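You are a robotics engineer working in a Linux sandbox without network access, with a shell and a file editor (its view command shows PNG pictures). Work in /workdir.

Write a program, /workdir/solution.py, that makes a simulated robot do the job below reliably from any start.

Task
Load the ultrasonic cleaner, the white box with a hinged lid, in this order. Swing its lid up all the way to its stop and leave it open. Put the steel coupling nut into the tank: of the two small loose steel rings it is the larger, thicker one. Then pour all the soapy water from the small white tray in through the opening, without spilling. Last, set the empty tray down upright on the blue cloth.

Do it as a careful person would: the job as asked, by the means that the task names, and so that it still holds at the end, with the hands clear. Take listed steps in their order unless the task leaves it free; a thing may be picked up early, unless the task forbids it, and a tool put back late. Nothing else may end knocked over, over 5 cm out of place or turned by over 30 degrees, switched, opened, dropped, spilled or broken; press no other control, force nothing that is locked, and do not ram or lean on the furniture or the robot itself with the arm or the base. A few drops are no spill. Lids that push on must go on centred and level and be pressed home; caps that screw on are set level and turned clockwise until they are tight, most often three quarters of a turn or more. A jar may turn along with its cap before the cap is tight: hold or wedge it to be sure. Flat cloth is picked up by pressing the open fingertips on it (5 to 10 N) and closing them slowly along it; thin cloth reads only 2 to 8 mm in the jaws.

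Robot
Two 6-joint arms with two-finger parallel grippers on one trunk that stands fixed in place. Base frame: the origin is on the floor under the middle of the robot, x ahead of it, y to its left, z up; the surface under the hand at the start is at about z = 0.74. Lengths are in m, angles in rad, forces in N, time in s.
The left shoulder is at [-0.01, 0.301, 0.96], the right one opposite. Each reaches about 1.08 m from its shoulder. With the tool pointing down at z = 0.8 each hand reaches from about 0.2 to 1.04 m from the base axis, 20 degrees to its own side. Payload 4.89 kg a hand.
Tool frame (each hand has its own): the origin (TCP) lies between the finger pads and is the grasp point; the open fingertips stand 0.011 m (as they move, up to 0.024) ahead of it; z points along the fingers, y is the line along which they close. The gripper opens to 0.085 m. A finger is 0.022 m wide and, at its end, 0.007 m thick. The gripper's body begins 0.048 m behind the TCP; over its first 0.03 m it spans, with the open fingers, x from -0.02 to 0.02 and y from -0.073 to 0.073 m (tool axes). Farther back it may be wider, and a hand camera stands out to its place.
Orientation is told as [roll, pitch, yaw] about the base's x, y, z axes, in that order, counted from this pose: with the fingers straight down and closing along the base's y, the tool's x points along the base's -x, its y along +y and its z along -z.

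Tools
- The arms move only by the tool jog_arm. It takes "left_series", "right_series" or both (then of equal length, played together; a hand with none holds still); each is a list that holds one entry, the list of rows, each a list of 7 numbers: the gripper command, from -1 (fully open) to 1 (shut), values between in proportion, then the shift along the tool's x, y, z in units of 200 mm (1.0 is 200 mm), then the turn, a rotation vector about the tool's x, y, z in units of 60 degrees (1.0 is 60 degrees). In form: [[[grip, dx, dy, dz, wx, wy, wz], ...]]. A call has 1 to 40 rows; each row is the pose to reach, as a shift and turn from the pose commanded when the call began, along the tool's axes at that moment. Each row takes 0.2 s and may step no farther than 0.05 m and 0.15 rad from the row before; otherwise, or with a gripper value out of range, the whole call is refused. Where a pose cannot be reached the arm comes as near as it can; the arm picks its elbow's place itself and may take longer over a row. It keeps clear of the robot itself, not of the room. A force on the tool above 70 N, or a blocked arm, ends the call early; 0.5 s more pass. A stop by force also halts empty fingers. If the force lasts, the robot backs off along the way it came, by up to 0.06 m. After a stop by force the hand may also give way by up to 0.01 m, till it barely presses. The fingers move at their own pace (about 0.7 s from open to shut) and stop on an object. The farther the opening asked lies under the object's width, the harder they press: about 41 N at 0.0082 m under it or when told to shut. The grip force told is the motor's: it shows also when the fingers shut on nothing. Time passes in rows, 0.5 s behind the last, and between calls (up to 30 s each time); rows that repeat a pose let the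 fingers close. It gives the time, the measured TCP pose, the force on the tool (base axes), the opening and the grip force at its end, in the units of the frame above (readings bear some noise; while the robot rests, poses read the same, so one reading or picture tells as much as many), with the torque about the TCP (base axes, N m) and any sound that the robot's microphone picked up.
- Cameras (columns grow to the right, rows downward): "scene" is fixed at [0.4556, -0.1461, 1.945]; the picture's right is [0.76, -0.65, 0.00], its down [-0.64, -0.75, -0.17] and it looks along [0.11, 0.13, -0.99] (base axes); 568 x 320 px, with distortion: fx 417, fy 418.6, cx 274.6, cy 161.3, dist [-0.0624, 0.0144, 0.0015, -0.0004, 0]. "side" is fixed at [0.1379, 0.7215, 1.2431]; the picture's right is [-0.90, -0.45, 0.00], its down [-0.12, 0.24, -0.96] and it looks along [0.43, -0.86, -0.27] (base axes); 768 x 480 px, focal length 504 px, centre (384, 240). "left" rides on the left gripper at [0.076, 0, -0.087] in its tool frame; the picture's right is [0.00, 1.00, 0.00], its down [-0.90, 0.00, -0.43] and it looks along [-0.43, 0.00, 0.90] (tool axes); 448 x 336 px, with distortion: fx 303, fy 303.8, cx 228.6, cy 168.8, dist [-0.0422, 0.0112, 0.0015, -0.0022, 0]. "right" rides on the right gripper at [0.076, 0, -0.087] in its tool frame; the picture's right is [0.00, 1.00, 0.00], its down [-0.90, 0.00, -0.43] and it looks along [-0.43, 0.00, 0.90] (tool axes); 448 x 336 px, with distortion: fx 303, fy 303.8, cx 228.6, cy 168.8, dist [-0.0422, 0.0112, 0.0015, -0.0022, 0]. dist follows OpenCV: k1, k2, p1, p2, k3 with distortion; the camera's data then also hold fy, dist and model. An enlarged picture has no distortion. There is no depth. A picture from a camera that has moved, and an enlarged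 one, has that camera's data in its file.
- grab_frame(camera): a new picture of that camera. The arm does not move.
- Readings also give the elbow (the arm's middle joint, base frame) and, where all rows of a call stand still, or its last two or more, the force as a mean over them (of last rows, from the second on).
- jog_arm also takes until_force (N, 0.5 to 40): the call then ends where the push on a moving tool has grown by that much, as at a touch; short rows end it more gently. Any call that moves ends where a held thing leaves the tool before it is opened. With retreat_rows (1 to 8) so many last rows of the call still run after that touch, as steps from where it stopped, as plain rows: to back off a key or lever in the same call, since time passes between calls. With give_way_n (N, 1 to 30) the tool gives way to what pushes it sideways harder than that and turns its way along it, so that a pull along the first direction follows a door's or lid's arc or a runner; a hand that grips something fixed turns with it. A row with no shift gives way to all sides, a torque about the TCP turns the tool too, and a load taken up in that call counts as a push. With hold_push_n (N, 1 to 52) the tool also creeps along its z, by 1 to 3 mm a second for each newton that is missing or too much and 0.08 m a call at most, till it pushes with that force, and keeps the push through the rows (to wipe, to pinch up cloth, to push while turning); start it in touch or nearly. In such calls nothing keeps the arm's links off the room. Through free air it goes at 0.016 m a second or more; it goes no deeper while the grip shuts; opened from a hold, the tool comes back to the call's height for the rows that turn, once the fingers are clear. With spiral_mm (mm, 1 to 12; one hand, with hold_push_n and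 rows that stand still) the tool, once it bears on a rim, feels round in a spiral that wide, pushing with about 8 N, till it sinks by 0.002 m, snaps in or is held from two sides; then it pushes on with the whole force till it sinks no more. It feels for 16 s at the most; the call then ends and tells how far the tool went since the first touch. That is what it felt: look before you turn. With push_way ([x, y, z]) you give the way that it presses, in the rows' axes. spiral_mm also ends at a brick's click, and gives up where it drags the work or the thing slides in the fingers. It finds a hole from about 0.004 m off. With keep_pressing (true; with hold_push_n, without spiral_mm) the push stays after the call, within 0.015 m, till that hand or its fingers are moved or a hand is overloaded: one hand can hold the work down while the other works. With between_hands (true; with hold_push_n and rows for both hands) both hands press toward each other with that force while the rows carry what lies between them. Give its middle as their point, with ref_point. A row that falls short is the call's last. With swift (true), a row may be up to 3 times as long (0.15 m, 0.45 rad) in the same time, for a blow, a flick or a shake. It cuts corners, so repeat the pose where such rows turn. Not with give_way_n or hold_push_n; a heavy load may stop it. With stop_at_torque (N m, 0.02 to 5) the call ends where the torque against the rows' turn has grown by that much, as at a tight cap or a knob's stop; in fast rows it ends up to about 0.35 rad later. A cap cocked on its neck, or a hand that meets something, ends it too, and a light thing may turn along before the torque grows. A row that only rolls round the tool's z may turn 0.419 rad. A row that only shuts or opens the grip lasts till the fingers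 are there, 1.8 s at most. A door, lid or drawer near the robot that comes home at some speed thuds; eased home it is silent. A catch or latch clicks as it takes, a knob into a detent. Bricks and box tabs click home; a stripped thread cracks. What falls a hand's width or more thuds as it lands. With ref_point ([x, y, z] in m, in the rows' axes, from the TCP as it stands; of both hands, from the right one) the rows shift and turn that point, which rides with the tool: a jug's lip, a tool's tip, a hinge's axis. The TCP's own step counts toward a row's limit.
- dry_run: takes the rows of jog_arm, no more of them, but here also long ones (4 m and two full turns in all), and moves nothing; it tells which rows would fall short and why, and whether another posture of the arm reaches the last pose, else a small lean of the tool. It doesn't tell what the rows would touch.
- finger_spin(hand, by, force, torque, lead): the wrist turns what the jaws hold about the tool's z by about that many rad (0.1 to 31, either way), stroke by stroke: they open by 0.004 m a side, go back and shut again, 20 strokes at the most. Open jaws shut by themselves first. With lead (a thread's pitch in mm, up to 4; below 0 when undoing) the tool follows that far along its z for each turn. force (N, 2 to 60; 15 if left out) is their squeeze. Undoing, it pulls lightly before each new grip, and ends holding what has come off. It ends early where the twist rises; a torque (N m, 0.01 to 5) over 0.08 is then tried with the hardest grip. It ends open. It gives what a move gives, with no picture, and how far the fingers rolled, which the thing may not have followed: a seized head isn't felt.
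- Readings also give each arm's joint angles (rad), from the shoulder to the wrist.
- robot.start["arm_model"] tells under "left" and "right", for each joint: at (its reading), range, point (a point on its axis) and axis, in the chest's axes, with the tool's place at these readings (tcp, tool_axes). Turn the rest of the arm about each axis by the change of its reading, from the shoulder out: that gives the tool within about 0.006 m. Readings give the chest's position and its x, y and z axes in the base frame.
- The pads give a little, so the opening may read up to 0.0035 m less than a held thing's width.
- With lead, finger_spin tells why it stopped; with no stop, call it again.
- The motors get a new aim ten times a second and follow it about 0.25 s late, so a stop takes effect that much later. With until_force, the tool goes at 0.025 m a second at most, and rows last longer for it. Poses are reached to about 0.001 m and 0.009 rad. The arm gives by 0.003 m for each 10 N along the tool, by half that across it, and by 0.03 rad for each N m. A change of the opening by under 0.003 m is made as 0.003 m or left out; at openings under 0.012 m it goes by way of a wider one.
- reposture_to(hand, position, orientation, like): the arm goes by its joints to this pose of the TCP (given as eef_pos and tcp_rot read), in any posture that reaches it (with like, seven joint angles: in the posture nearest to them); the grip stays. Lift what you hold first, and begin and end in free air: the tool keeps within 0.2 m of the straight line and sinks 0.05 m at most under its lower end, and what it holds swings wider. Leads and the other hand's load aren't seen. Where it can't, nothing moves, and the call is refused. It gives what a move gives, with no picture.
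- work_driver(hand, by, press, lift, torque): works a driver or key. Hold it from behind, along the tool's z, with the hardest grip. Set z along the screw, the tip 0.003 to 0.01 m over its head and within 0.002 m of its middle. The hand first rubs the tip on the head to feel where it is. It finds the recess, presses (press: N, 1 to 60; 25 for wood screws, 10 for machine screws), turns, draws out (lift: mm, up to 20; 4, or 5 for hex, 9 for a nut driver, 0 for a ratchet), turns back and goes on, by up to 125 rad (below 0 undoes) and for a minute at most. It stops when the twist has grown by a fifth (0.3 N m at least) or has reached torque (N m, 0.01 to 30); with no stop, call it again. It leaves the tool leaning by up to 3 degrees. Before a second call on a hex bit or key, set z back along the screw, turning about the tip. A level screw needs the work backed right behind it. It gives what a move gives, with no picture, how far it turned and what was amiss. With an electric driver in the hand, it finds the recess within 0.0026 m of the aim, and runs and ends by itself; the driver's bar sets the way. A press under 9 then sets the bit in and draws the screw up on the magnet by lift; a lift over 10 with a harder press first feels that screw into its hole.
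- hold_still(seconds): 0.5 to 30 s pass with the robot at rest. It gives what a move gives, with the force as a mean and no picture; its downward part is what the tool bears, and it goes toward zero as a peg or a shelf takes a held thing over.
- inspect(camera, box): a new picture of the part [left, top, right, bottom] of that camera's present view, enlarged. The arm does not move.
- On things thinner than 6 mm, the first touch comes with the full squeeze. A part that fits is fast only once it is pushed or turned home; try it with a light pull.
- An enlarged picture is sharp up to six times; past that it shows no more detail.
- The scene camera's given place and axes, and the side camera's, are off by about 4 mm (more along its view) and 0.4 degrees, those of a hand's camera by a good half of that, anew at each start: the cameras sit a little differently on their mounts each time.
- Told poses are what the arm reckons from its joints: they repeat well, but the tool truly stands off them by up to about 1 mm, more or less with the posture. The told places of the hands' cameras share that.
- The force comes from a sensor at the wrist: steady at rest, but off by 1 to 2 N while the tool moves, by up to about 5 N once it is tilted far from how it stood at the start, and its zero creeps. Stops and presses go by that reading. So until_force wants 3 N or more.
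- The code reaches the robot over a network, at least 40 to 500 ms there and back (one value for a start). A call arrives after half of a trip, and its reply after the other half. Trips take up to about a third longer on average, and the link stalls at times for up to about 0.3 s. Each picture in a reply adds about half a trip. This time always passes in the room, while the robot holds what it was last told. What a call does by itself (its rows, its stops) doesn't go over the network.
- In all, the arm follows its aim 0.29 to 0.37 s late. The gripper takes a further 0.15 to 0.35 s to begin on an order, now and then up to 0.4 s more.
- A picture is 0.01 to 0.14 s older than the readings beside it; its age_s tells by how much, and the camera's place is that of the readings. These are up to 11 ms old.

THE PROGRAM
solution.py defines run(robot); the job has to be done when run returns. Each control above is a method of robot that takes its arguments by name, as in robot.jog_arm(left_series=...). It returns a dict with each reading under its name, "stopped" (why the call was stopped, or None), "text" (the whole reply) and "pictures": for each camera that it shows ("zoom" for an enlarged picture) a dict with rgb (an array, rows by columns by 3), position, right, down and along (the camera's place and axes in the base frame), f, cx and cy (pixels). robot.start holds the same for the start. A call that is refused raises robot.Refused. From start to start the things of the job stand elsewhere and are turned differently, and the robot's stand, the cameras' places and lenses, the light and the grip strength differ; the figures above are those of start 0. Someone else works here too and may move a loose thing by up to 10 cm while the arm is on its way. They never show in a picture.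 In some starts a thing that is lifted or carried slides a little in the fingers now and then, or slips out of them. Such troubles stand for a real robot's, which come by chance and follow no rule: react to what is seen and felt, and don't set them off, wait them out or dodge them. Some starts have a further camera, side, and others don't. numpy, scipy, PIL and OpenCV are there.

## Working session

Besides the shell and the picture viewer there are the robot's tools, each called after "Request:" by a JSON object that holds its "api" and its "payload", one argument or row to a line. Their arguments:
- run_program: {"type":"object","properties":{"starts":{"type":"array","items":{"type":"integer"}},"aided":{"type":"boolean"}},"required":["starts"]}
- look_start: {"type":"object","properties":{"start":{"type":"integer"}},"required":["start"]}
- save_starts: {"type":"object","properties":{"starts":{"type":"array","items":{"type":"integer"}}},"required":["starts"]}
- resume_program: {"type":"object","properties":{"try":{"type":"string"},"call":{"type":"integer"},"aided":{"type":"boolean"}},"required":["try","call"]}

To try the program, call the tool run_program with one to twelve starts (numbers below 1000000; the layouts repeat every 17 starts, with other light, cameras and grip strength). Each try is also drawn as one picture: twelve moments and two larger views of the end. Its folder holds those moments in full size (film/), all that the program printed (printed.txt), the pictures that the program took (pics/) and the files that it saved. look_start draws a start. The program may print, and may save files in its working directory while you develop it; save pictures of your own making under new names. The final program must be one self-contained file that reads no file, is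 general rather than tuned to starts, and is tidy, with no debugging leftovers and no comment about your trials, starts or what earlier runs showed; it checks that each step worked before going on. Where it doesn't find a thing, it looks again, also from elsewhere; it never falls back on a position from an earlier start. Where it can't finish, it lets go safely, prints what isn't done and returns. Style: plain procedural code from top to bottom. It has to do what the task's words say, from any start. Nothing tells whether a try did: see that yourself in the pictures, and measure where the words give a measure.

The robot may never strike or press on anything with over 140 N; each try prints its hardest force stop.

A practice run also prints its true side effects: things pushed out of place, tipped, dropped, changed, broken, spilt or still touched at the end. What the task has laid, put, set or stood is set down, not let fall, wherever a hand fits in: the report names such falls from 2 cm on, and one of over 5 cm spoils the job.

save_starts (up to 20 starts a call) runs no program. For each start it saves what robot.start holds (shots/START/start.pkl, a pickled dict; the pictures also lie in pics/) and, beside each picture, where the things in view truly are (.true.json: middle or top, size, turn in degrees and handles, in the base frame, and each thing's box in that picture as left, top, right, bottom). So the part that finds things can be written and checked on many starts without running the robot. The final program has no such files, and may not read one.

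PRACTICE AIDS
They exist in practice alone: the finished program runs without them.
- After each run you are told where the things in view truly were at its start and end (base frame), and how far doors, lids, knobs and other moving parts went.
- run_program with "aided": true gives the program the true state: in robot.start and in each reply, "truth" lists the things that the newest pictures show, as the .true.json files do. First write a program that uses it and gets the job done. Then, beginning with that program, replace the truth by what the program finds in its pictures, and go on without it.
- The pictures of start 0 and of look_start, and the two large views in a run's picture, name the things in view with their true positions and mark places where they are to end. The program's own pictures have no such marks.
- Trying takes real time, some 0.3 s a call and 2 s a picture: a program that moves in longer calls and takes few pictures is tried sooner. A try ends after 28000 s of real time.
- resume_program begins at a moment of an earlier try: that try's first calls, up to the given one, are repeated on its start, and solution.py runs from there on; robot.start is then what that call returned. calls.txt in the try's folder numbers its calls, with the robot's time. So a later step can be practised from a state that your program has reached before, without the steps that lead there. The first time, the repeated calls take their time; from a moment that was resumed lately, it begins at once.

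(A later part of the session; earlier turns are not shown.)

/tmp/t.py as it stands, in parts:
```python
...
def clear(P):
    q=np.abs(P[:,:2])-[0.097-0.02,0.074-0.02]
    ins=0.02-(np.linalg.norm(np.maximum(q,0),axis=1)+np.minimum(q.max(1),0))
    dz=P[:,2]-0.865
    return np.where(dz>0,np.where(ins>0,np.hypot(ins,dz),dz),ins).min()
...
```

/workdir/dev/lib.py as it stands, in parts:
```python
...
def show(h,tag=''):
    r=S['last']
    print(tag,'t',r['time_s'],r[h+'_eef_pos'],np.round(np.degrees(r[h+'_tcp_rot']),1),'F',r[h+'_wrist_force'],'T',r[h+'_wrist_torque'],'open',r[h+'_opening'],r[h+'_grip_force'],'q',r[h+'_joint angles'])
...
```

```bash
cd /workdir; cat > dev/main.py <<'E'
"""Load the ultrasonic cleaner: lid up, coupling nut in, soapy water in, empty tray onto the cloth.

Lengths are in metres and angles in degrees. A thing's pose is (x, y, heading); a tool pose is
(position, rotation matrix). The right hand works the lid and the tray, the left hand the nut.
"""
import cv2
import numpy as np
from scipy import ndimage
from scipy.spatial.transform import Rotation

UP = np.array([0.0, 0.0, 1.0])
FINGERS_DOWN = np.diag([-1.0, 1.0, -1.0])
WIDE = 0.085
HAND_CAMERA = np.array([0.076, 0.0, -0.087])
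CLEAR_SIGHT = np.array([-0.251, 0.0, 0.968])   # a ray of the hand's camera that passes well ahead of the fingers
FINGERTIP = np.array([-0.011, 0.0, 0.024])     # the upper corner of the shut fingers' tips
LEFT_SHOULDER = np.array([-0.01, 0.301])
HAND_CORNERS = np.array([(x, side * y, z) for side in (-1, 1) for xs, y, z in (
    ((-0.011, 0.011), 0.040, 0.024), ((-0.02, 0.02), 0.070, -0.065), ((-0.055, 0.099), 0.030, -0.080),
    ((-0.055, 0.099), 0.030, -0.125), ((-0.05, 0.05), 0.050, -0.200)) for x in xs])

TABLE = 0.74
CLEANER_TOP = TABLE + 0.125
TANK_FLOOR = TABLE + 0.0415
TRAY_RIM = TABLE + 0.042
TRAY_WALL = 0.0425         # from the tray's middle to the middle of a long wall
NUT_HEIGHT = 0.015
NUT_GRASP = 0.0285         # height of the TCP over what the nut stands on
TRAY_GRASP = TABLE + 0.035
CARRY = CLEANER_TOP + 0.068
NUT_TILT = 25
TRAY_TILT = 35

# An outline is (length, width, corner radius, top, foot, +1 if the inside is the brighter side, else -1).
BODY = (0.248, 0.195, 0.026, CLEANER_TOP - 0.003, TABLE + 0.025, 1)
MOUTH = (0.194, 0.148, 0.020, CLEANER_TOP, CLEANER_TOP, -1)
CLEANER = dict(name="cleaner", layer="white", outlines=[BODY], coarse=0.018, fine=0.0015)
OPEN_CLEANER = dict(CLEANER, name="open cleaner", outlines=[BODY, MOUTH], coarse=0.012)
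TANK = dict(CLEANER, name="tank", outlines=[MOUTH])
TRAY = dict(name="tray", layer="white", outlines=[(0.140, 0.088, 0.012, TRAY_RIM, TABLE + 0.002, 1)],
            coarse=0.012, fine=0.0015)
CLOTH = dict(name="cloth", layer="blue", outlines=[(0.24, 0.24, 0.01, TABLE, TABLE, 1)], coarse=0.024, fine=0.006)

readings = {}   # the robot's latest reply
grips = {}      # hand -> gripper command
loads = {}      # hand -> the width of what it carries and the tool pose at which it took it


class Stuck(Exception):
    """The job cannot go on."""


class Slipped(Exception):
    """What a hand carried has left its fingers."""


# ---------------------------------------------------------------- geometry

def way(heading):
    return np.array([np.cos(np.radians(heading)), np.sin(np.radians(heading)), 0.0])


def lean(heading, tilt, spin=0.0):
    """Tool axes with the fingers tilted from straight down toward a heading, then spun about themselves."""
    tilted = Rotation.from_euler("ZY", [heading, -tilt], degrees=True).as_matrix()
    return tilted @ FINGERS_DOWN @ Rotation.from_euler("Z", spin, degrees=True).as_matrix()


def on(pose, ahead, left, z):
    """A point given from a thing's middle, along and across its heading."""
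    return np.r_[pose[:2], z] + ahead * way(pose[2]) + left * way(pose[2] + 90)


def within(pose, points):
    """The inverse of on(): how far points lie ahead and to the left of a thing's middle."""
    return (np.asarray(points)[..., :2] - pose[:2]) @ np.array([way(pose[2])[:2], way(pose[2] + 90)[:2]]).T


def apart(a, b):
    return np.linalg.norm(a[:2] - b[:2])


def grid(*axes):
    return np.stack(np.meshgrid(*axes, indexing="ij"), axis=-1).reshape(-1, len(axes))


def clearance(cleaner, place, axes):
    """How far the hand stays from the cleaner and its raised lid on its way in to this tool pose."""
    points = np.vstack([place - back * axes[:, 2] + HAND_CORNERS @ axes.T for back in (0.0, 0.05, 0.10, 0.15)])
    points = np.c_[within(cleaner, points), points[:, 2] - TABLE]
    boxes = (((0, 0, 0), (0.125, 0.103, 0.127)), ((0.127, 0, 0), (0.027, 0.082, 0.372)))
    return min((np.abs(points - middle) - half).max(axis=1).min() for middle, half in boxes)


# ---------------------------------------------------------------- moving

def need(worked, trouble):
    if not worked:
        raise Stuck(trouble)


def tool(hand):
    turn = Rotation.from_euler("xyz", readings[hand + "_tcp_rot"]).as_matrix()
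    return np.array(readings[hand + "_eef_pos"]), turn @ FINGERS_DOWN


def force(hand):
    return np.array(readings[hand + "_wrist_force"])


def play(robot, hand, poses, **options):
    """Go through the tool poses, one a row, and tell whether the last one was reached."""
    start, axes = tool(hand)
    rows = [[grips[hand], *(axes.T @ (place - start) / 0.2),
             *(Rotation.from_matrix(axes.T @ turn).as_rotvec() / np.radians(60))] for place, turn in poses]
    readings.update(robot.jog_arm(**{hand + "_series": [np.array(rows).tolist()]}, **options))
    if hand in loads and readings[hand + "_opening"] < loads[hand]["width"] / 2:
        del loads[hand]
        raise Slipped
    place, axes = tool(hand)
    return (not readings["stopped"] and np.linalg.norm(place - poses[-1][0]) < 0.008
            and Rotation.from_matrix(axes.T @ poses[-1][1]).magnitude() < np.radians(3))


def try_move(robot, hand, place, axes=None, speed=0.2, turning=40, rest=0, **options):
    """Ease along a straight line to a tool pose and tell whether it was reached."""
    start, start_axes = tool(hand)
    axes = start_axes if axes is None else axes
    turn = Rotation.from_matrix(start_axes.T @ axes).as_rotvec()
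    seconds = np.pi / 2 * max(np.linalg.norm(place - start) / speed, np.degrees(np.linalg.norm(turn)) / turning)
    count = int(np.clip(np.ceil(seconds / 0.2), 1, 40 - rest))
    shares = [*(1 - np.cos(np.pi * np.arange(1, count + 1) / count)) / 2] + [1.0] * rest
    poses = [(start + s * (place - start), start_axes @ Rotation.from_rotvec(s * turn).as_matrix()) for s in shares]
    return play(robot, hand, poses, **options)


def move(robot, hand, place, axes=None, **pace):
    """Move through free air; a second go makes up for a row that fell short."""
    if not try_move(robot, hand, place, axes, **pace):
        need(not readings["stopped"], f"the {hand} hand met something on its way")
        need(try_move(robot, hand, place, axes, **pace), f"the {hand} hand cannot reach where it has to go")


def rise(robot, hand, height, speed=0.12):
    place = tool(hand)[0]
    if place[2] < height - 0.002:
        move(robot, hand, np.r_[place[:2], height], speed=speed)


def set_fingers(robot, hand, opening):
    grips[hand] = float(np.clip(1 - 2 * opening / WIDE, -1, 1))
    play(robot, hand, [tool(hand)])


def take(robot, hand, thinnest, thickest):
    """Shut the fingers and tell whether they hold something of the right width."""
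    set_fingers(robot, hand, 0.0)
    play(robot, hand, [tool(hand)] * 2)
    width = readings[hand + "_opening"]
    if thinnest < width < thickest:
        loads[hand] = dict(width=width, pose=tool(hand))
    return hand in loads


def release(robot, hand, opening):
    loads.pop(hand, None)
    set_fingers(robot, hand, opening)


def lower(robot, hand, place, axes):
    """Sink slowly until the load touches down, at about this place; return how far above it that was."""
    heights = np.arange(tool(hand)[0][2] - place[2], -0.009, -0.002)[1:]
    for first in range(0, len(heights), 40):
        if not play(robot, hand, [(place + h * UP, axes) for h in heights[first:first + 40]], until_force=4):
            break
    return tool(hand)[0][2] - place[2]


def viewpoint(point, distance, axes):
    """The tool pose from which the hand's camera has a clear sight of a point."""
    return point - axes @ (distance * CLEAR_SIGHT + HAND_CAMERA), axes


def park(robot, hand, ahead=0.45):
    grips[hand] = -1.0
    move(robot, hand, np.array([ahead, 0.38 if hand == "left" else -0.38, 1.24]), lean(0, 0))


# ---------------------------------------------------------------- seeing

def look(robot, camera, box=None):
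    """Take a picture and prepare it: undistorted, split into layers, and blank where the fingers are."""
    if box is None:
        picture = robot.grab_frame(camera=camera)["pictures"][camera]
    else:
        picture = robot.inspect(camera=camera, box=box)["pictures"]["zoom"]
    lens = np.array([[picture["f"], 0, picture["cx"]], [0, picture.get("fy") or picture["f"], picture["cy"]], [0, 0, 1]])
    rgb = np.asarray(picture["rgb"], np.float32)
    if picture.get("dist") is not None:
        rgb = cv2.undistort(rgb, lens, np.array(picture["dist"], float))
    eye = np.array(picture["position"], float)
    projection = lens @ np.array([picture["right"], picture["down"], picture["along"]], float)
    hidden = np.ones(rgb.shape[:2], bool)
    hidden[2:-2, 2:-2] = False
    if camera in grips:
        place, axes = tool(camera)
        opening = readings[camera + "_opening"]
        rows, columns = np.indices(hidden.shape)
        rays = np.dstack([columns, rows, np.ones(hidden.shape)]) @ np.linalg.inv(projection).T @ axes
        origin = axes.T @ (eye - place)
        tip = 0.014 + 0.013 * np.sqrt(max(0.0, 1 - opening / WIDE))
        for x in (-0.013, 0.0, 0.013):
            hit = origin + rays * (x - origin[0]) / np.minimum(rays[..., :1], -1e-6)
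            out, z = np.abs(hit[..., 1]) - opening / 2, hit[..., 2]
            hidden |= (out > -0.003) & (z < tip) & ((out < 0.018) | (z < tip - 0.028))
    rgb[hidden] = np.nan
    red, green, blue = np.moveaxis(rgb, 2, 0)
    blueness = np.maximum(blue - red, 0)
    return dict(eye=eye, projection=projection, f=lens[0, 0], grey=rgb.mean(axis=2), blue=2 * blueness,
                white=np.maximum(rgb.min(axis=2) - 1.5 * blueness, 0), tint=np.log((green + blue + 2) / (2 * red + 2)))


def pixels(view, points):
    image = (points - view["eye"]) @ view["projection"].T
    return image[..., :2] / np.maximum(image[..., 2:], 1e-3)


def sample(view, layer, points):
    """A layer's values at points in the room; NaN where the picture does not show them."""
    at = pixels(view, points)
    return ndimage.map_coordinates(view[layer], [at[..., 1], at[..., 0]], order=1, cval=np.nan)


def trace(poses, length, width, corner, count):
    """Evenly spread points round a rounded rectangle at each pose, and their outward normals, as complex numbers."""
    normals = np.exp(2j * np.pi * (np.arange(721) + 0.5) / 720)
    points = (np.sign(normals.real) * (length / 2 - corner) + 1j * np.sign(normals.imag) * (width / 2 - corner)
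              + corner * normals)
    run = np.r_[0, np.cumsum(np.abs(np.diff(points)))]
    stations = (np.arange(count) + 0.5) * run[-1] / count
    turn = np.exp(1j * np.radians(poses[:, 2:]))
    return (poses[:, :1] + 1j * poses[:, 1:2] + turn * np.interp(stations, run, points),
            turn * np.interp(stations, run, normals))


def contrasts(view, thing, poses, band, count=48):
    """For each pose, how strongly the picture changes across the thing's outline, point by point (1 is plainly)."""
    found = []
    for length, width, corner, top, foot, sign in thing["outlines"]:
        points, normals = trace(poses, length, width, corner, count)
        faces_camera = ((complex(*view["eye"][:2]) - points) * normals.conj()).real > 0
        z = np.where(faces_camera, foot, top)
        inside, outside = (sample(view, thing["layer"], np.dstack([p.real, p.imag, z]))
                           for p in (points - band * normals, points + band * normals))
        found.append(np.clip(sign * (inside - outside) / 90, -0.5, 1))
    return np.hstack(found)


def scores(views, thing, poses, band, count=48):
    return sum(np.nan_to_num(contrasts(view, thing, poses, band, count)).mean(axis=1) for view in views)


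def refine(views, thing, pose, band):
    """Settle a rough pose onto the outline in ever finer steps."""
    steps = grid(*[np.arange(-2, 3)] * 3) * [0.5, 0.5, np.degrees(1 / thing["outlines"][0][0])]
    while band > 0.7 * thing["fine"]:
        poses = pose + band * steps
        score = scores(views, thing, poses, band)
        pose = poses[score > score.max() - 0.002].mean(axis=0)
        band *= 0.6
    return np.r_[pose[:2], (pose[2] + 90) % 180 - 90]


def fits(views, thing, middle, span):
    """The best poses of a thing within a span of a place, the best first."""
    step = thing["coarse"]
    offsets = np.arange(-span, span, step)
    poses = grid(middle[0] + offsets, middle[1] + offsets,
                 np.arange(-90, 90, np.degrees(2 * step / thing["outlines"][0][0])))
    score = scores(views, thing, poses, step, count=24)
    best = []
    for _ in range(4):
        pose = poses[score.argmax()]
        score[np.linalg.norm(poses[:, :2] - pose[:2], axis=1) < 0.04] = -np.inf
        best.append(refine(views, thing, pose, step))
    return np.array(best)[np.argsort(-scores(views, thing, np.array(best), step / 2))]


def shows(view, thing, pose, band=0.0, in_view=0.6):
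    """Whether the picture bears out the thing's outline at this pose."""
    contrast = contrasts(view, thing, pose[None], band or 2.5 * thing["fine"])[0]
    seen = contrast[~np.isnan(contrast)]
    return len(seen) >= in_view * len(contrast) and np.mean(seen > 0.15) > 0.65


def rough_poses(robot, thing):
    """Yield likely poses of a thing on the bench, from ever new places of the free hands' cameras."""
    for ahead in (None, 0.45, 0.62, 0.33):
        for hand in grips:
            if ahead and hand not in loads:
                rise(robot, hand, 1.15)
                park(robot, hand, ahead)
        views = [look(robot, camera) for camera in ("scene", "left", "right")]
        for pose in fits(views, thing, (0.62, -0.05), 0.42)[:2]:
            if any(shows(view, thing, pose, thing["coarse"], in_view=0.5) for view in views):
                yield pose


def locate(robot, thing, hand, look_from, guess=None):
    """Find a thing and measure its pose with one hand's camera, from the tool pose that look_from(pose) gives."""
    search = rough_poses(robot, thing)
    while True:
        pose = next(search, None) if guess is None else guess
        need(pose is not None, f"the {thing['name']} was not found")
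        guess = None
        for _ in range(3):
            grips[hand] = -1.0
            move(robot, hand, *look_from(pose))
            view = look(robot, hand)
            aimed, pose = pose, fits([view], thing, pose, 0.13)[0]
            if apart(pose, aimed) < 0.025 and shows(view, thing, pose):
                return pose
            if not shows(view, thing, pose, thing["coarse"], in_view=0.3):
                break


def over_cleaner(cleaner):
    return viewpoint(on(cleaner, -0.06, 0, CLEANER_TOP), 0.34, lean(cleaner[2], -8))


def over_tray(tray):
    return viewpoint(on(tray, 0, 0, TRAY_RIM), 0.38, lean(tray[2], 0))


def beside_cloth(cloth):
    return viewpoint(on(cloth, 0, 0, TABLE), 0.70, lean(-80, 28))


def rings(view, middle, span, floor):
    """Rings with the rim of the nut that stand at this height near a place, as (likeness, foot point), the best first.

    The ferrule is too small to match: the likeness asks for edges at both radii of the nut's rim and for a
    grain that runs round with it.
    """
    step, top = 0.0006, floor + NUT_HEIGHT
    offsets = np.arange(-span - 0.02, span + 0.02, step)
    grey = sample(view, "grey", grid(middle[0] + offsets, middle[1] + offsets, [top])).reshape(len(offsets), -1)
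    shown = ~ndimage.binary_dilation(np.isnan(grey), iterations=6, border_value=1)
    grey = np.log(np.nan_to_num(grey) + 15)
    blur = max(1.0, 0.5 * (view["eye"][2] - top) / view["f"] / step)
    dx, dy = (ndimage.gaussian_filter(grey, blur, order=order) * blur * shown for order in ((1, 0), (0, 1)))
    edges = cv2.Canny((4000 * dy).astype(np.int16), (4000 * dx).astype(np.int16), 80, 160, L2gradient=True) > 0
    slope = np.arctan2(dy, dx)
    power, straight, diagonal = (cv2.GaussianBlur(m, (0, 0), 2.0) for m in (dx * dx + dy * dy, dx * dx - dy * dy, 2 * dx * dy))
    likeness = np.zeros(grey.shape)
    for angle in np.radians(np.arange(0, 180, 10)):
        crossing = (edges & (np.abs(np.cos(slope - angle)) > 0.94)).astype(np.float32)
        crossing = cv2.GaussianBlur(cv2.dilate(crossing, np.ones((3, 3))), (0, 0), 0.8)
        grain = np.maximum(2 * (straight * np.cos(2 * angle) + diagonal * np.sin(2 * angle)) / (power + 1e-4) - 1, -1)
        for radius, weight, layer in ((0.0162, 0.5, crossing), (0.0131, 0.2, crossing), (0.0147, 0.3, grain)):
            shift = np.rint(radius / step * np.array([np.cos(angle), np.sin(angle)])).astype(int)
            likeness += weight / 36 * (np.roll(layer, shift, (0, 1)) + np.roll(layer, -shift, (0, 1)))
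    found = []
    for _ in range(3):
        i, j = np.unravel_index(likeness.argmax(), likeness.shape)
        found.append((likeness[i, j], np.array([middle[0] + offsets[i], middle[1] + offsets[j], floor])))
        likeness[np.hypot(offsets[:, None] - offsets[i], offsets - offsets[j]) < 0.02] = -1
    return found


def nut_near(view, place, span):
    likeness, nut = rings(view, place, span, place[2])[0]
    return nut if likeness > 0.56 else None


def nut_in_view(robot, place, span):
    """Where the left camera sees the nut at this place's height, each candidate checked in an enlarged picture."""
    view = look(robot, "left")
    for likeness, nut in rings(view, place, span, place[2]):
        if likeness > 0.28:
            column, row = np.clip(pixels(view, nut + NUT_HEIGHT * UP), (80, 60), (368, 276)).astype(int).tolist()
            nut = nut_near(look(robot, "left", [column - 80, row - 60, column + 80, row + 60]), nut, 0.005)
            if nut is not None:
                return nut
    return None


# ---------------------------------------------------------------- the lid

def under_lid(cleaner, angle, radius, gap=0.002):
    """The tool pose that puts the fingertips a gap under the lid, at a radius from its hinge."""
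    ahead, axes = way(cleaner[2]), lean(cleaner[2], 58)
    sine, cosine = np.sin(np.radians(angle)), np.cos(np.radians(angle))
    tip = (on(cleaner, 0.105, 0, CLEANER_TOP + 0.003) + radius * (sine * UP - cosine * ahead)
           - gap * (sine * ahead + cosine * UP))
    return tip - axes @ FINGERTIP, axes


def swing_lid(robot, cleaner):
    """Hook the shut fingers under the lid's tab and swing it up; tell whether its stop was felt."""
    grips["right"] = 1.0
    move(robot, "right", *under_lid(cleaner, 0, 0.32, -0.06))
    move(robot, "right", *under_lid(cleaner, 0, 0.265, 0.011), speed=0.1)
    hook = [under_lid(cleaner, 0, radius, 0.011) for radius in np.linspace(0.265, 0.235, 8)]
    lift = [under_lid(cleaner, *at) for at in ((0, 0.235, 0.006), (1, 0.234, 0.004), (2, 0.233), (4, 0.231),
                                               (7, 0.229), (11, 0.227))]
    arc = hook + lift + [under_lid(cleaner, angle, 0.224) for angle in (*range(16, 92, 5), 94, 96, 96, 96, 96)]
    if not play(robot, "right", arc, until_force=6):
        reached = np.argmin([np.linalg.norm(place - tool("right")[0]) for place, _ in arc])
        play(robot, "right", arc[reached::-1])
        move(robot, "right", *under_lid(cleaner, 0, 0.32, -0.06), speed=0.1)
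        return False
    free, at_stop = force("right"), False
    for angle in np.arange(96.5, 104, 0.5):
        play(robot, "right", [under_lid(cleaner, angle, 0.224)] * 4)
        at_stop = (free - force("right")) @ way(cleaner[2]) > 2.0
        if at_stop:
            break
    move(robot, "right", under_lid(cleaner, 90, 0.224)[0] - 0.18 * way(cleaner[2]))
    return at_stop


def open_lid(robot):
    """Swing the lid up to its stop and return the cleaner's pose."""
    cleaner = locate(robot, CLEANER, "right", over_cleaner)
    park(robot, "left")
    for _ in range(3):
        at_stop = swing_lid(robot, cleaner)
        cleaner = locate(robot, CLEANER, "right", over_cleaner, cleaner)
        view = look(robot, "right")
        if at_stop and shows(view, TANK, cleaner, 0.007):
            park(robot, "right")
            return refine([view], OPEN_CLEANER, cleaner, 0.004)
    raise Stuck("the lid did not come up to its stop")


# ---------------------------------------------------------------- the nut

def reaching(place, aside=0.0):
    """Axes for the left hand at a place: leaning along the arm, with the camera on the far side, looking down."""
    x, y = place[:2] - LEFT_SHOULDER
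    return lean(np.degrees(np.arctan2(y, x)) + 11 + aside, NUT_TILT, 180)


def spin_camera(robot, spin):
    """Take the left hand through the half-way pose between camera near (0) and camera far (180)."""
    rise(robot, "left", 1.05)
    move(robot, "left", np.array([0.55, 0.28, 1.18]), lean(5, 12, 90))
    if not spin:
        park(robot, "left")


def find_nut(robot, cleaner, first=None):
    """Search the bench round the cleaner for the nut and return the point that it stands on."""
    spots = [on(cleaner, ahead, left, TABLE) for ahead, left in (
        (0.08, 0.25), (-0.10, 0.25), (0.08, 0.36), (-0.26, 0.05), (-0.26, 0.35), (0.12, 0.21))]
    for spot in ([] if first is None else [np.r_[first[:2], TABLE]]) + spots:
        rise(robot, "left", 1.0)
        grips["left"] = -1.0
        if try_move(robot, "left", *viewpoint(spot, 0.42, reaching(spot))):
            nut = nut_in_view(robot, spot, 0.19)
            if nut is not None:
                return nut
    return None


def nut_grasp(nut, aside):
    axes = reaching(nut, aside)
    return nut + NUT_GRASP * UP - 0.01 * axes[:, 2] * [1, 1, 0], axes


def pick_nut(robot, cleaner, nut):
    """Close in on the nut, checking its place at each halt, and grip it; tell whether it is held."""
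    asides = [0, 30, 60, 90]
    for _ in range(6):
        asides = [aside for aside in asides if clearance(cleaner, *nut_grasp(nut, aside)) > 0.003]
        if not asides:
            return False
        place, axes = nut_grasp(nut, asides[0])
        grips["left"] = 1 - 2 * 0.052 / WIDE
        move(robot, "left", place - 0.15 * axes[:, 2], axes)
        nut, aimed = nut_near(look(robot, "left"), nut, 0.11), nut
        if nut is None:
            return False
        if apart(nut, aimed) > 0.015:
            continue
        for back in (0.04, 0.0):
            place, axes = nut_grasp(nut, asides[0])
            if not try_move(robot, "left", place - back * axes[:, 2], axes, speed=0.04, until_force=5):
                asides = asides[1:] + asides[:1]
                break
            seen = nut_near(look(robot, "left"), nut, 0.01)
            if seen is None or apart(seen, nut) > 0.005:
                break
            nut = seen
        else:
            if take(robot, "left", 0.028, 0.037):
                return True
            set_fingers(robot, "left", 0.052)
        move(robot, "left", tool("left")[0] - 0.06 * axes[:, 2], speed=0.08)
    return False


def tank_spot(cleaner):
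    """The left tool pose that stands the nut on the tank's floor with the hand clear of the rim."""
    place = on(cleaner, -0.012, -0.010, TANK_FLOOR + NUT_GRASP)
    x, y = place[:2] - LEFT_SHOULDER
    return place, lean(max(cleaner[2] - 20, np.degrees(np.arctan2(y, x)) + 7), NUT_TILT, 180)


def over_tank(cleaner):
    place, axes = tank_spot(cleaner)
    return place + 0.04 * UP - 0.13 * axes[:, 2], axes


def place_nut(robot, cleaner):
    """Carry the held nut over the tank, lower it until it touches the floor and let go; return the cleaner's pose."""
    place, axes = tool("left")
    move(robot, "left", place - max(0.02, CARRY - place[2]) / -axes[2, 2] * axes[:, 2], speed=0.15)
    for _ in range(4):
        move(robot, "left", *over_tank(cleaner))
        view = look(robot, "left")
        seen = refine([view], OPEN_CLEANER, cleaner, 0.008)
        if not shows(view, OPEN_CLEANER, seen, 0.005, in_view=0.3):
            cleaner = fits([view, look(robot, "scene")], OPEN_CLEANER, cleaner, 0.13)[0]
            continue
        cleaner = (cleaner + seen) / 2 if apart(seen, cleaner) < 0.01 else seen
        place, axes = tank_spot(cleaner)
        move(robot, "left", place + 0.045 * UP, axes, speed=0.1)
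        if lower(robot, "left", place, axes) < 0.015:
            release(robot, "left", 0.040)
            rise(robot, "left", place[2] + 0.045, speed=0.05)
            return cleaner
        rise(robot, "left", place[2] + 0.05, speed=0.05)
    raise Stuck("the nut could not be lowered into the tank")


def load_nut(robot, cleaner):
    """Put the nut into the tank, fetching it again if it slips; return the cleaner's pose."""
    spin_camera(robot, 180)
    nut = find_nut(robot, cleaner)
    for _ in range(6):
        need(nut is not None, "the nut was not found")
        if not pick_nut(robot, cleaner, nut):
            nut = find_nut(robot, cleaner, nut)
            continue
        try:
            cleaner = place_nut(robot, cleaner)
        except Slipped:
            print("The nut slipped out of the fingers; looking for it.")
        let_go_at = tool("left")[0]
        over_mouth = np.all(np.abs(within(cleaner, let_go_at)) < (0.075, 0.05))
        rise(robot, "left", CLEANER_TOP + 0.005 if over_mouth else CARRY, speed=0.08)
        move(robot, "left", *over_tank(cleaner), speed=0.12)
        set_fingers(robot, "left", WIDE)
        if nut_in_view(robot, on(cleaner, 0, 0, TANK_FLOOR), 0.08) is None:
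            nut = nut_in_view(robot, on(cleaner, 0, 0, CLEANER_TOP), 0.11)
            if nut is None:
                nut = find_nut(robot, cleaner, None if over_mouth else let_go_at)
            if nut is not None or not over_mouth:
                continue
            print("The nut was let go within the tank's mouth and lies nowhere outside it.")
        spin_camera(robot, 0)
        return cleaner
    raise Stuck("the nut could not be picked up")


# ---------------------------------------------------------------- the tray

def tray_grasp(middle, heading, side):
    """The right tool pose that pinches the left (side 1) or right (side -1) long wall of a standing tray."""
    return on(np.r_[middle[:2], heading], -0.005, side * TRAY_WALL, TRAY_GRASP), lean(heading, TRAY_TILT)


def tray_grasps(cleaner, tray):
    """The ways to take the tray, as (heading, side): those well clear of the cleaner and near the pour's heading first."""
    ways = [(heading, side) for heading in tray[2] + np.array([-180, 0, 180]) for side in (1, -1)
            if abs(heading - cleaner[2]) < 115]
    gaps = {option: clearance(cleaner, *tray_grasp(tray, *option)) for option in ways}
    return sorted((option for option in ways if gaps[option] > 0.003),
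                  key=lambda option: abs(option[0] - cleaner[2] - 90 * option[1]) - 4000 * min(gaps[option], 0.03))


def pick_tray(robot, cleaner, tray):
    """Pinch the tray by a long wall and lift it; return the side that is held."""
    blocked = 0
    for _ in range(6):
        rise(robot, "right", CARRY)
        tray = locate(robot, TRAY, "right", over_tray, tray)
        ways = tray_grasps(cleaner, tray)
        need(ways, "there is no room for the hand at the tray")
        heading, side = ways[blocked % len(ways)]
        if abs(heading - tray[2]) > 90:
            move(robot, "right", tool("right")[0], lean(0, 0))
        place, axes = tray_grasp(tray, heading, side)
        grips["right"] = 1 - 2 * 0.035 / WIDE
        move(robot, "right", place - 0.13 * axes[:, 2], axes)
        view = look(robot, "right")
        seen = refine([view], TRAY, tray, 0.005)
        if not shows(view, TRAY, seen, 0.005, in_view=0.4):
            continue
        tray = seen
        heading += (tray[2] - heading + 90) % 180 - 90
        place, axes = tray_grasp(tray, heading, side)
        if not try_move(robot, "right", place, axes, speed=0.04, until_force=5):
            blocked += 1
        elif shows(look(robot, "right"), TRAY, tray, 0.008, in_view=0.1):
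            if take(robot, "right", 0.001, 0.008):
                rise(robot, "right", TRAY_GRASP + 0.02, speed=0.03)
                rise(robot, "right", CARRY, speed=0.06)
                return side
            set_fingers(robot, "right", 0.035)
        move(robot, "right", tool("right")[0] - 0.07 * axes[:, 2], speed=0.08)
    raise Stuck("the tray could not be picked up")


def pouring(cleaner, side, angle):
    """The right tool pose with the tray tipped by an angle about its far lip, which hangs over the tank's middle."""
    heading = cleaner[2] + 90 * side
    ahead = way(heading)
    sine, cosine = np.sin(np.radians(angle)), np.cos(np.radians(angle))
    lip = on(cleaner, 0, 0, CLEANER_TOP + np.interp(angle, (0, 15, 45), (0.075, 0.055, 0.025))) - 0.005 * ahead
    place = (lip - 0.075 * (cosine * ahead - sine * UP) - (TRAY_RIM - TRAY_GRASP) * (sine * ahead + cosine * UP)
             + side * TRAY_WALL * way(heading + 90))
    return place, lean(heading, TRAY_TILT - angle)


def pour(robot, cleaner, side):
    """Tip the held tray past upright over the tank and level it again; return the weight that it lost."""
    move(robot, "right", *pouring(cleaner, side, 0), speed=0.08, turning=20, rest=4)
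    full = force("right")[2]
    for first, last, rest in ((0, 35, 3), (35, 70, 3), (70, 105, 14), (105, 0, 4)):
        angles = [*np.linspace(first, last, 23)[1:]] + [last] * rest
        need(play(robot, "right", [pouring(cleaner, side, angle) for angle in angles]), "the tray could not be tipped")
    return force("right")[2] - full


def set_on_cloth(robot, cloth, side):
    """Stand the held tray on the middle of the cloth; return the poses of tray and cloth."""
    heading = 25 + 35 * side
    for _ in range(3):
        place, axes = tray_grasp(cloth, heading, side)
        move(robot, "right", np.r_[place[:2], CARRY], axes, speed=0.15, turning=30)
        aimed, cloth = cloth, fits([look(robot, camera) for camera in ("left", "scene")], CLOTH, cloth, 0.13)[0]
        if apart(cloth, aimed) < 0.02:
            break
    move(robot, "right", place + 0.035 * UP, axes, speed=0.1)
    need(lower(robot, "right", place, axes) < 0.03, "something is in the tray's way on the cloth")
    release(robot, "right", 0.035)
    rise(robot, "right", CARRY, speed=0.1)
    return np.r_[aimed[:2], heading], cloth


def holds_water(view, tray):
    """Whether the tray's inside has the water's blue-green tint, as against its rim."""
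    rim, inside = (trace(tray[None], length, width, 0.011, 64)[0][0] for length, width in ((0.137, 0.085), (0.09, 0.045)))
    rim, inside = (np.nanmedian(sample(view, "tint", np.c_[p.real, p.imag, np.full(len(p), z)]))
                   for p, z in ((rim, TRAY_RIM), (inside, TABLE + 0.02)))
    return inside - rim > 0.025


def empty_tray(robot, cleaner, todo):
    """Pour the tray out and stand it on the cloth, fetching it again if it slips or a check fails."""
    cloth = locate(robot, CLOTH, "left", beside_cloth)
    tray, pours = None, 0
    for _ in range(5):
        try:
            side = pick_tray(robot, cleaner, tray)
            if "water" in todo:
                lost = pour(robot, cleaner, side)
                pours += 1
                if lost > 0.4 or pours > 1:
                    del todo["water"]
            cloth = locate(robot, CLOTH, "left", beside_cloth, cloth)
            tray, cloth = set_on_cloth(robot, cloth, side)
        except Slipped:
            print("The tray slipped out of the fingers; looking for it.")
            rise(robot, "right", 1.05)
            tray = None
            continue
        tray = locate(robot, TRAY, "right", over_tray, tray)
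        if not holds_water(look(robot, "right"), tray):
            todo.pop("water", None)
        elif pours < 2:
            todo["water"] = "pour all the water into the tank"
        corners = [on(tray, ahead, left, TABLE) for ahead in (-0.07, 0.07) for left in (-0.044, 0.044)]
        if "water" not in todo and np.abs(within(cloth, corners)).max() < 0.115:
            del todo["tray"]
            return
    raise Stuck("the tray would not be emptied and stood on the cloth")


# ---------------------------------------------------------------- the job

def let_go(robot):
    """Stand whatever is still held back where it was taken from, and lift both hands clear."""
    for hand in grips:
        try:
            if hand in loads:
                place, axes = loads[hand]["pose"]
                try_move(robot, hand, np.r_[tool(hand)[0][:2], 1.0], speed=0.06)
                try_move(robot, hand, tool(hand)[0], axes, turning=20)
                try_move(robot, hand, np.r_[place[:2], CARRY], axes, speed=0.08)
                lower(robot, hand, place, axes)
                release(robot, hand, readings[hand + "_opening"] + 0.02)
            place = tool(hand)[0]
            try_move(robot, hand, np.r_[place[:2], max(place[2], 1.0)], speed=0.05, until_force=10)
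        except (Slipped, robot.Refused):
            print(f"The {hand} hand could not be cleared.")


def run(robot):
    readings.update(robot.start)
    grips.update(left=-1.0, right=-1.0)
    loads.clear()
    todo = dict(lid="swing the lid up to its stop", nut="put the nut into the tank",
                water="pour all the water into the tank", tray="stand the empty tray on the cloth")
    try:
        cleaner = open_lid(robot)
        del todo["lid"]
        cleaner = load_nut(robot, cleaner)
        del todo["nut"]
        empty_tray(robot, cleaner, todo)
        park(robot, "right")
        print("Done: the lid is up, the nut and the water are in the tank, and the tray stands on the cloth.")
    except (Stuck, robot.Refused) as trouble:
        let_go(robot)
        print(f"Stopped, because {trouble}. Not done: {'; '.join(todo.values()) or 'only parking the hand'}.")
E
cat > dev/wrap.py <<'E'


# ===== practice wrapper =====
import builtins, pickle, json, sys
np.set_printoptions(suppress=True, precision=3, linewidth=200)
def log(*a):
    with open('log.txt', 'a') as f: builtins.print(*a, file=f)
def print(*a):
    log('PRINT', *a); builtins.print(*a)
TR = {}; SEEN = {}; NPIC = [0]
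NAMES = ('coupling nut', 'soapy water tray', 'wiping cloth', 'ultrasonic cleaner', 'steel ferrule')
class Spy:
    def __init__(s, robot): s.r = robot; s.start = robot.start; s.Refused = robot.Refused; note(robot.start)
    def jog_arm(s, **k):
        r = s.r.jog_arm(**k); h = 'left' if 'left_series' in k else 'right'
        fr = sys._getframe(1); names = []
        while fr and fr.f_code.co_name != 'run': names.append(fr.f_code.co_name); fr = fr.f_back
        names = [n for n in names if n not in ('play', 'try_move', 'move', '_play', 'w')]
        log(' ', h, 't', r['time_s'], '<'.join(names[:2]), len(k[h + '_series'][0]), r[h + '_eef_pos'], 'F', r[h + '_wrist_force'], 'o', r[h + '_opening'], r[h + '_grip_force'], 'q', np.round(r[h + '_joint angles'], 2)[[0, 1, 3, 4, 5, 6]], ('STOP ' + r['stopped'][:60]) if r['stopped'] else '')
        for l in r['text'].split('\n'):
            if 'ound' in l or 'short' in l: log('TEXT', l[:300])
        return r
    def pic(s, r, key, cam):
        NPIC[0] += 1; name = 'p%03d_%s' % (NPIC[0], cam)
        fr = sys._getframe(3); note(r)
        pickle.dump(dict(pic=r['pictures'][key], cam=cam, truth=dict(TR), readings={k: v for k, v in readings.items() if k not in ('pictures', 'truth', 'arm_model')}, by=fr.f_code.co_name), open(name + '.pkl', 'wb'))
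        cv2.imwrite(name + '.png', r['pictures'][key]['rgb'][:, :, ::-1]); log('PIC', name, fr.f_code.co_name)
        return r
    def grab_frame(s, camera): return s.pic(s.r.grab_frame(camera=camera), camera, camera)
    def inspect(s, camera, box): return s.pic(s.r.inspect(camera=camera, box=box), 'zoom', camera)
    def __getattr__(s, n): return getattr(s.r, n)
def note(r):
    for t in r.get('truth') or []:
        n = t['name']; TR[n] = t
        if n in NAMES:
            c = np.array(t['centre']); h = {'coupling nut': 'left', 'soapy water tray': 'right'}.get(n)
            if h in loads:
                p, R = tool(h); log('INHAND', n, np.round(R.T @ (c - p) * 1000, 1), t.get('yaw'), t.get('tilt'))
            elif n in SEEN and np.linalg.norm(c - SEEN[n]) > 0.003: log('MOVED', n, SEEN[n], c, t.get('yaw'), t.get('tilt'))
            SEEN[n] = c
def spy(name, show):
    f = globals()[name]
    def w(*a, **k):
        v = f(*a, **k); log(name.upper(), show(v, *a, **k)); return v
    globals()[name] = w
def off(n, p):
    return None if n not in TR or p is None else np.round((p[:2] - np.array(TR[n]['centre'][:2])) * 1000, 1)
LONG = {'cleaner': 'ultrasonic cleaner', 'open cleaner': 'ultrasonic cleaner', 'tank': 'ultrasonic cleaner', 'tray': 'soapy water tray', 'cloth': 'wiping cloth'}
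def show_shows(v, view, thing, pose, band=0.0, in_view=0.6):
    c = contrasts(view, thing, pose[None], band or 2.5 * thing['fine'])[0]; s = c[~np.isnan(c)]
    return '%s %s band %.3f view %.2f/%.2f good %.2f pose %s off %s' % (thing['name'], bool(v), band, len(s) / len(c), in_view, np.mean(s > 0.15) if len(s) else 0, pose, off(LONG[thing['name']], pose))
spy('shows', show_shows)
spy('rings', lambda v, view, m, span, floor: '%.3f %.3f %s' % (span, floor, [(round(float(l), 2), str(p[:2]), str(off('coupling nut', p))) for l, p in v[:2]]))
spy('lower', lambda v, *a: round(v, 4)); spy('pour', lambda v, *a: round(v, 2)); spy('swing_lid', lambda v, *a: v)
spy('tray_grasps', lambda v, *a: np.round(v)); spy('holds_water', lambda v, *a: v); spy('take', lambda v, *a: v)
_run = run
def run(robot): _run(Spy(robot))
E
cat dev/main.py dev/wrap.py > solution.py; python -c "import solution"; wc dev/main.py
```

```text
  728  4262 33659 dev/main.py
```

Request:
{"api": "run_program", "payload": {
  "starts": [15,16],
  "aided": true
}}

```text
start 15: the program ran to its end; ended at 267 s after 98 calls; force stops 0; side effects: none; picture: runs/010_start15/film.png
truly, at the start (base frame, m): ultrasonic cleaner lid middle [0.762, -0.196, 0.867], turned to -0.0 degrees (shut 0.0, open 100.0); coupling nut middle [0.898, 0.042, 0.748], turned -90.0 degrees; ultrasonic cleaner middle [0.771, -0.194, 0.802], turned -92.0 degrees; soapy water tray middle [0.546, -0.177, 0.761], turned -105.0 degrees; wiping cloth middle [0.417, 0.098, 0.741], its own corners [[0.295, 0.224, 0.741], [0.29, -0.015, 0.741], [0.531, -0.022, 0.741], [0.536, 0.217, 0.741]], 100% lying open
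truly, at the end (base frame, m): ultrasonic cleaner lid middle [0.895, -0.199, 0.981], turned to 100.0 degrees (shut 0.0, open 100.0); coupling nut middle [0.762, -0.206, 0.789], turned -107.0 degrees; ultrasonic cleaner middle [0.771, -0.194, 0.802], turned -92.0 degrees; soapy water tray middle [0.546, -0.177, 0.761], turned -105.0 degrees; wiping cloth middle [0.417, 0.098, 0.741], its own corners [[0.295, 0.224, 0.741], [0.29, -0.015, 0.741], [0.531, -0.022, 0.741], [0.536, 0.217, 0.741]], 100% lying open; ultrasonic cleaner start key middle [0.754, -0.093, 0.815], slid to -0.0 (shut 0.0, open 0.002); lab thermometer middle [0.565, 0.1, 0.745], turned -88.0 degrees; measuring jug middle [0.64, -0.45, 0.812], turned -70.0 degrees; spare lead plug middle [0.784, -0.058, 0.748], turned -90.0 degrees; method sheet middle [0.784, 0.054, 0.74], its own corners [[0.657, 0.147, 0.74], [0.655, -0.035, 0.74], [0.912, -0.039, 0.74], [0.914, 0.143, 0.74]], 100% lying open
truly, parts that move: ultrasonic cleaner lid turns from 0 (shut) to 100 (open) degrees: -0 at the start, -0 to 100 on the way, 100 at the end; lower rod holder bolt turns from 0 (shut) to 360 (open) degrees: 0 at the start, 0 to 0 on the way, 0 at the end; lower rod holder slides from 0 (shut) to 170 (open) mm: 0 at the start, 0 to 0 on the way, 0 at the end; ultrasonic cleaner start key slides from 0 (shut) to 2 (open) mm: -0 at the start, -0 to -0 on the way, -0 at the end; front organiser lid turns from 0 (shut) to 100 (open) degrees: -0 at the start, -0 to -0 on the way, -0 at the end; spare valve knob turns from 0 (shut) to 180 (open) degrees: -0 at the start, -0 to -0 on the way, -0 at the end; dewar bail turns from -152 (shut) to 152 (open) degrees: 150.3 at the start, 150.3 to 150.3 on the way, 150.3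 at the end; second organiser lid turns from 0 (shut) to 100 (open) degrees: -0 at the start, -0 to -0 on the way, -0 at the end
Stopped, because the right hand cannot reach where it has to go. Not done: pour all the water into the tank; stand the empty tray on the cloth.

start 16: the program ran to its end; ended at 163 s after 73 calls; force stops 0; side effects: none; picture: runs/010_start16/film.png
truly, at the start (base frame, m): ultrasonic cleaner lid middle [0.712, -0.146, 0.867], turned to -0.0 degrees (shut 0.0, open 100.0); coupling nut middle [0.848, 0.092, 0.748], turned -90.0 degrees; ultrasonic cleaner middle [0.721, -0.144, 0.802], turned -92.0 degrees; soapy water tray middle [0.486, -0.202, 0.761], turned 84.0 degrees; wiping cloth middle [0.367, 0.148, 0.741], its own corners [[0.245, 0.274, 0.741], [0.24, 0.035, 0.741], [0.481, 0.028, 0.741], [0.486, 0.267, 0.741]], 100% lying open
truly, at the end (base frame, m): ultrasonic cleaner lid middle [0.845, -0.149, 0.981], turned to 100.0 degrees (shut 0.0, open 100.0); coupling nut middle [0.711, -0.157, 0.789], turned -109.0 degrees; ultrasonic cleaner middle [0.721, -0.144, 0.802], turned -91.0 degrees; soapy water tray middle [0.486, -0.202, 0.761], turned 84.0 degrees; wiping cloth middle [0.367, 0.148, 0.741], its own corners [[0.245, 0.274, 0.741], [0.24, 0.035, 0.741], [0.481, 0.028, 0.741], [0.486, 0.267, 0.741]], 100% lying open; measuring jug middle [0.59, -0.4, 0.812], turned -70.0 degrees; ultrasonic cleaner start key middle [0.704, -0.043, 0.815], slid to -0.0 (shut 0.0, open 0.002); lab thermometer middle [0.515, 0.15, 0.745], turned -88.0 degrees; spare lead plug middle [0.734, -0.008, 0.748], turned -90.0 degrees
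truly, parts that move: ultrasonic cleaner lid turns from 0 (shut) to 100 (open) degrees: -0 at the start, -0 to 100 on the way, 100 at the end; lower rod holder bolt turns from 0 (shut) to 360 (open) degrees: 0 at the start, 0 to 0 on the way, 0 at the end; lower rod holder slides from 0 (shut) to 170 (open) mm: 0 at the start, 0 to 0 on the way, 0 at the end; ultrasonic cleaner start key slides from 0 (shut) to 2 (open) mm: -0 at the start, -0 to -0 on the way, -0 at the end; front organiser lid turns from 0 (shut) to 100 (open) degrees: -0 at the start, -0 to -0 on the way, -0 at the end; spare valve knob turns from 0 (shut) to 180 (open) degrees: -0 at the start, -0 to -0 on the way, -0 at the end; dewar bail turns from -152 (shut) to 152 (open) degrees: 150.3 at the start, 150.3 to 150.3 on the way, 150.3 at the end; second organiser lid turns from 0 (shut) to 100 (open) degrees: -0 at the start, -0 to -0 on the way, -0 at the end
Stopped, because the right hand cannot reach where it has to go. Not done: pour all the water into the tank; stand the empty tray on the cloth.
```

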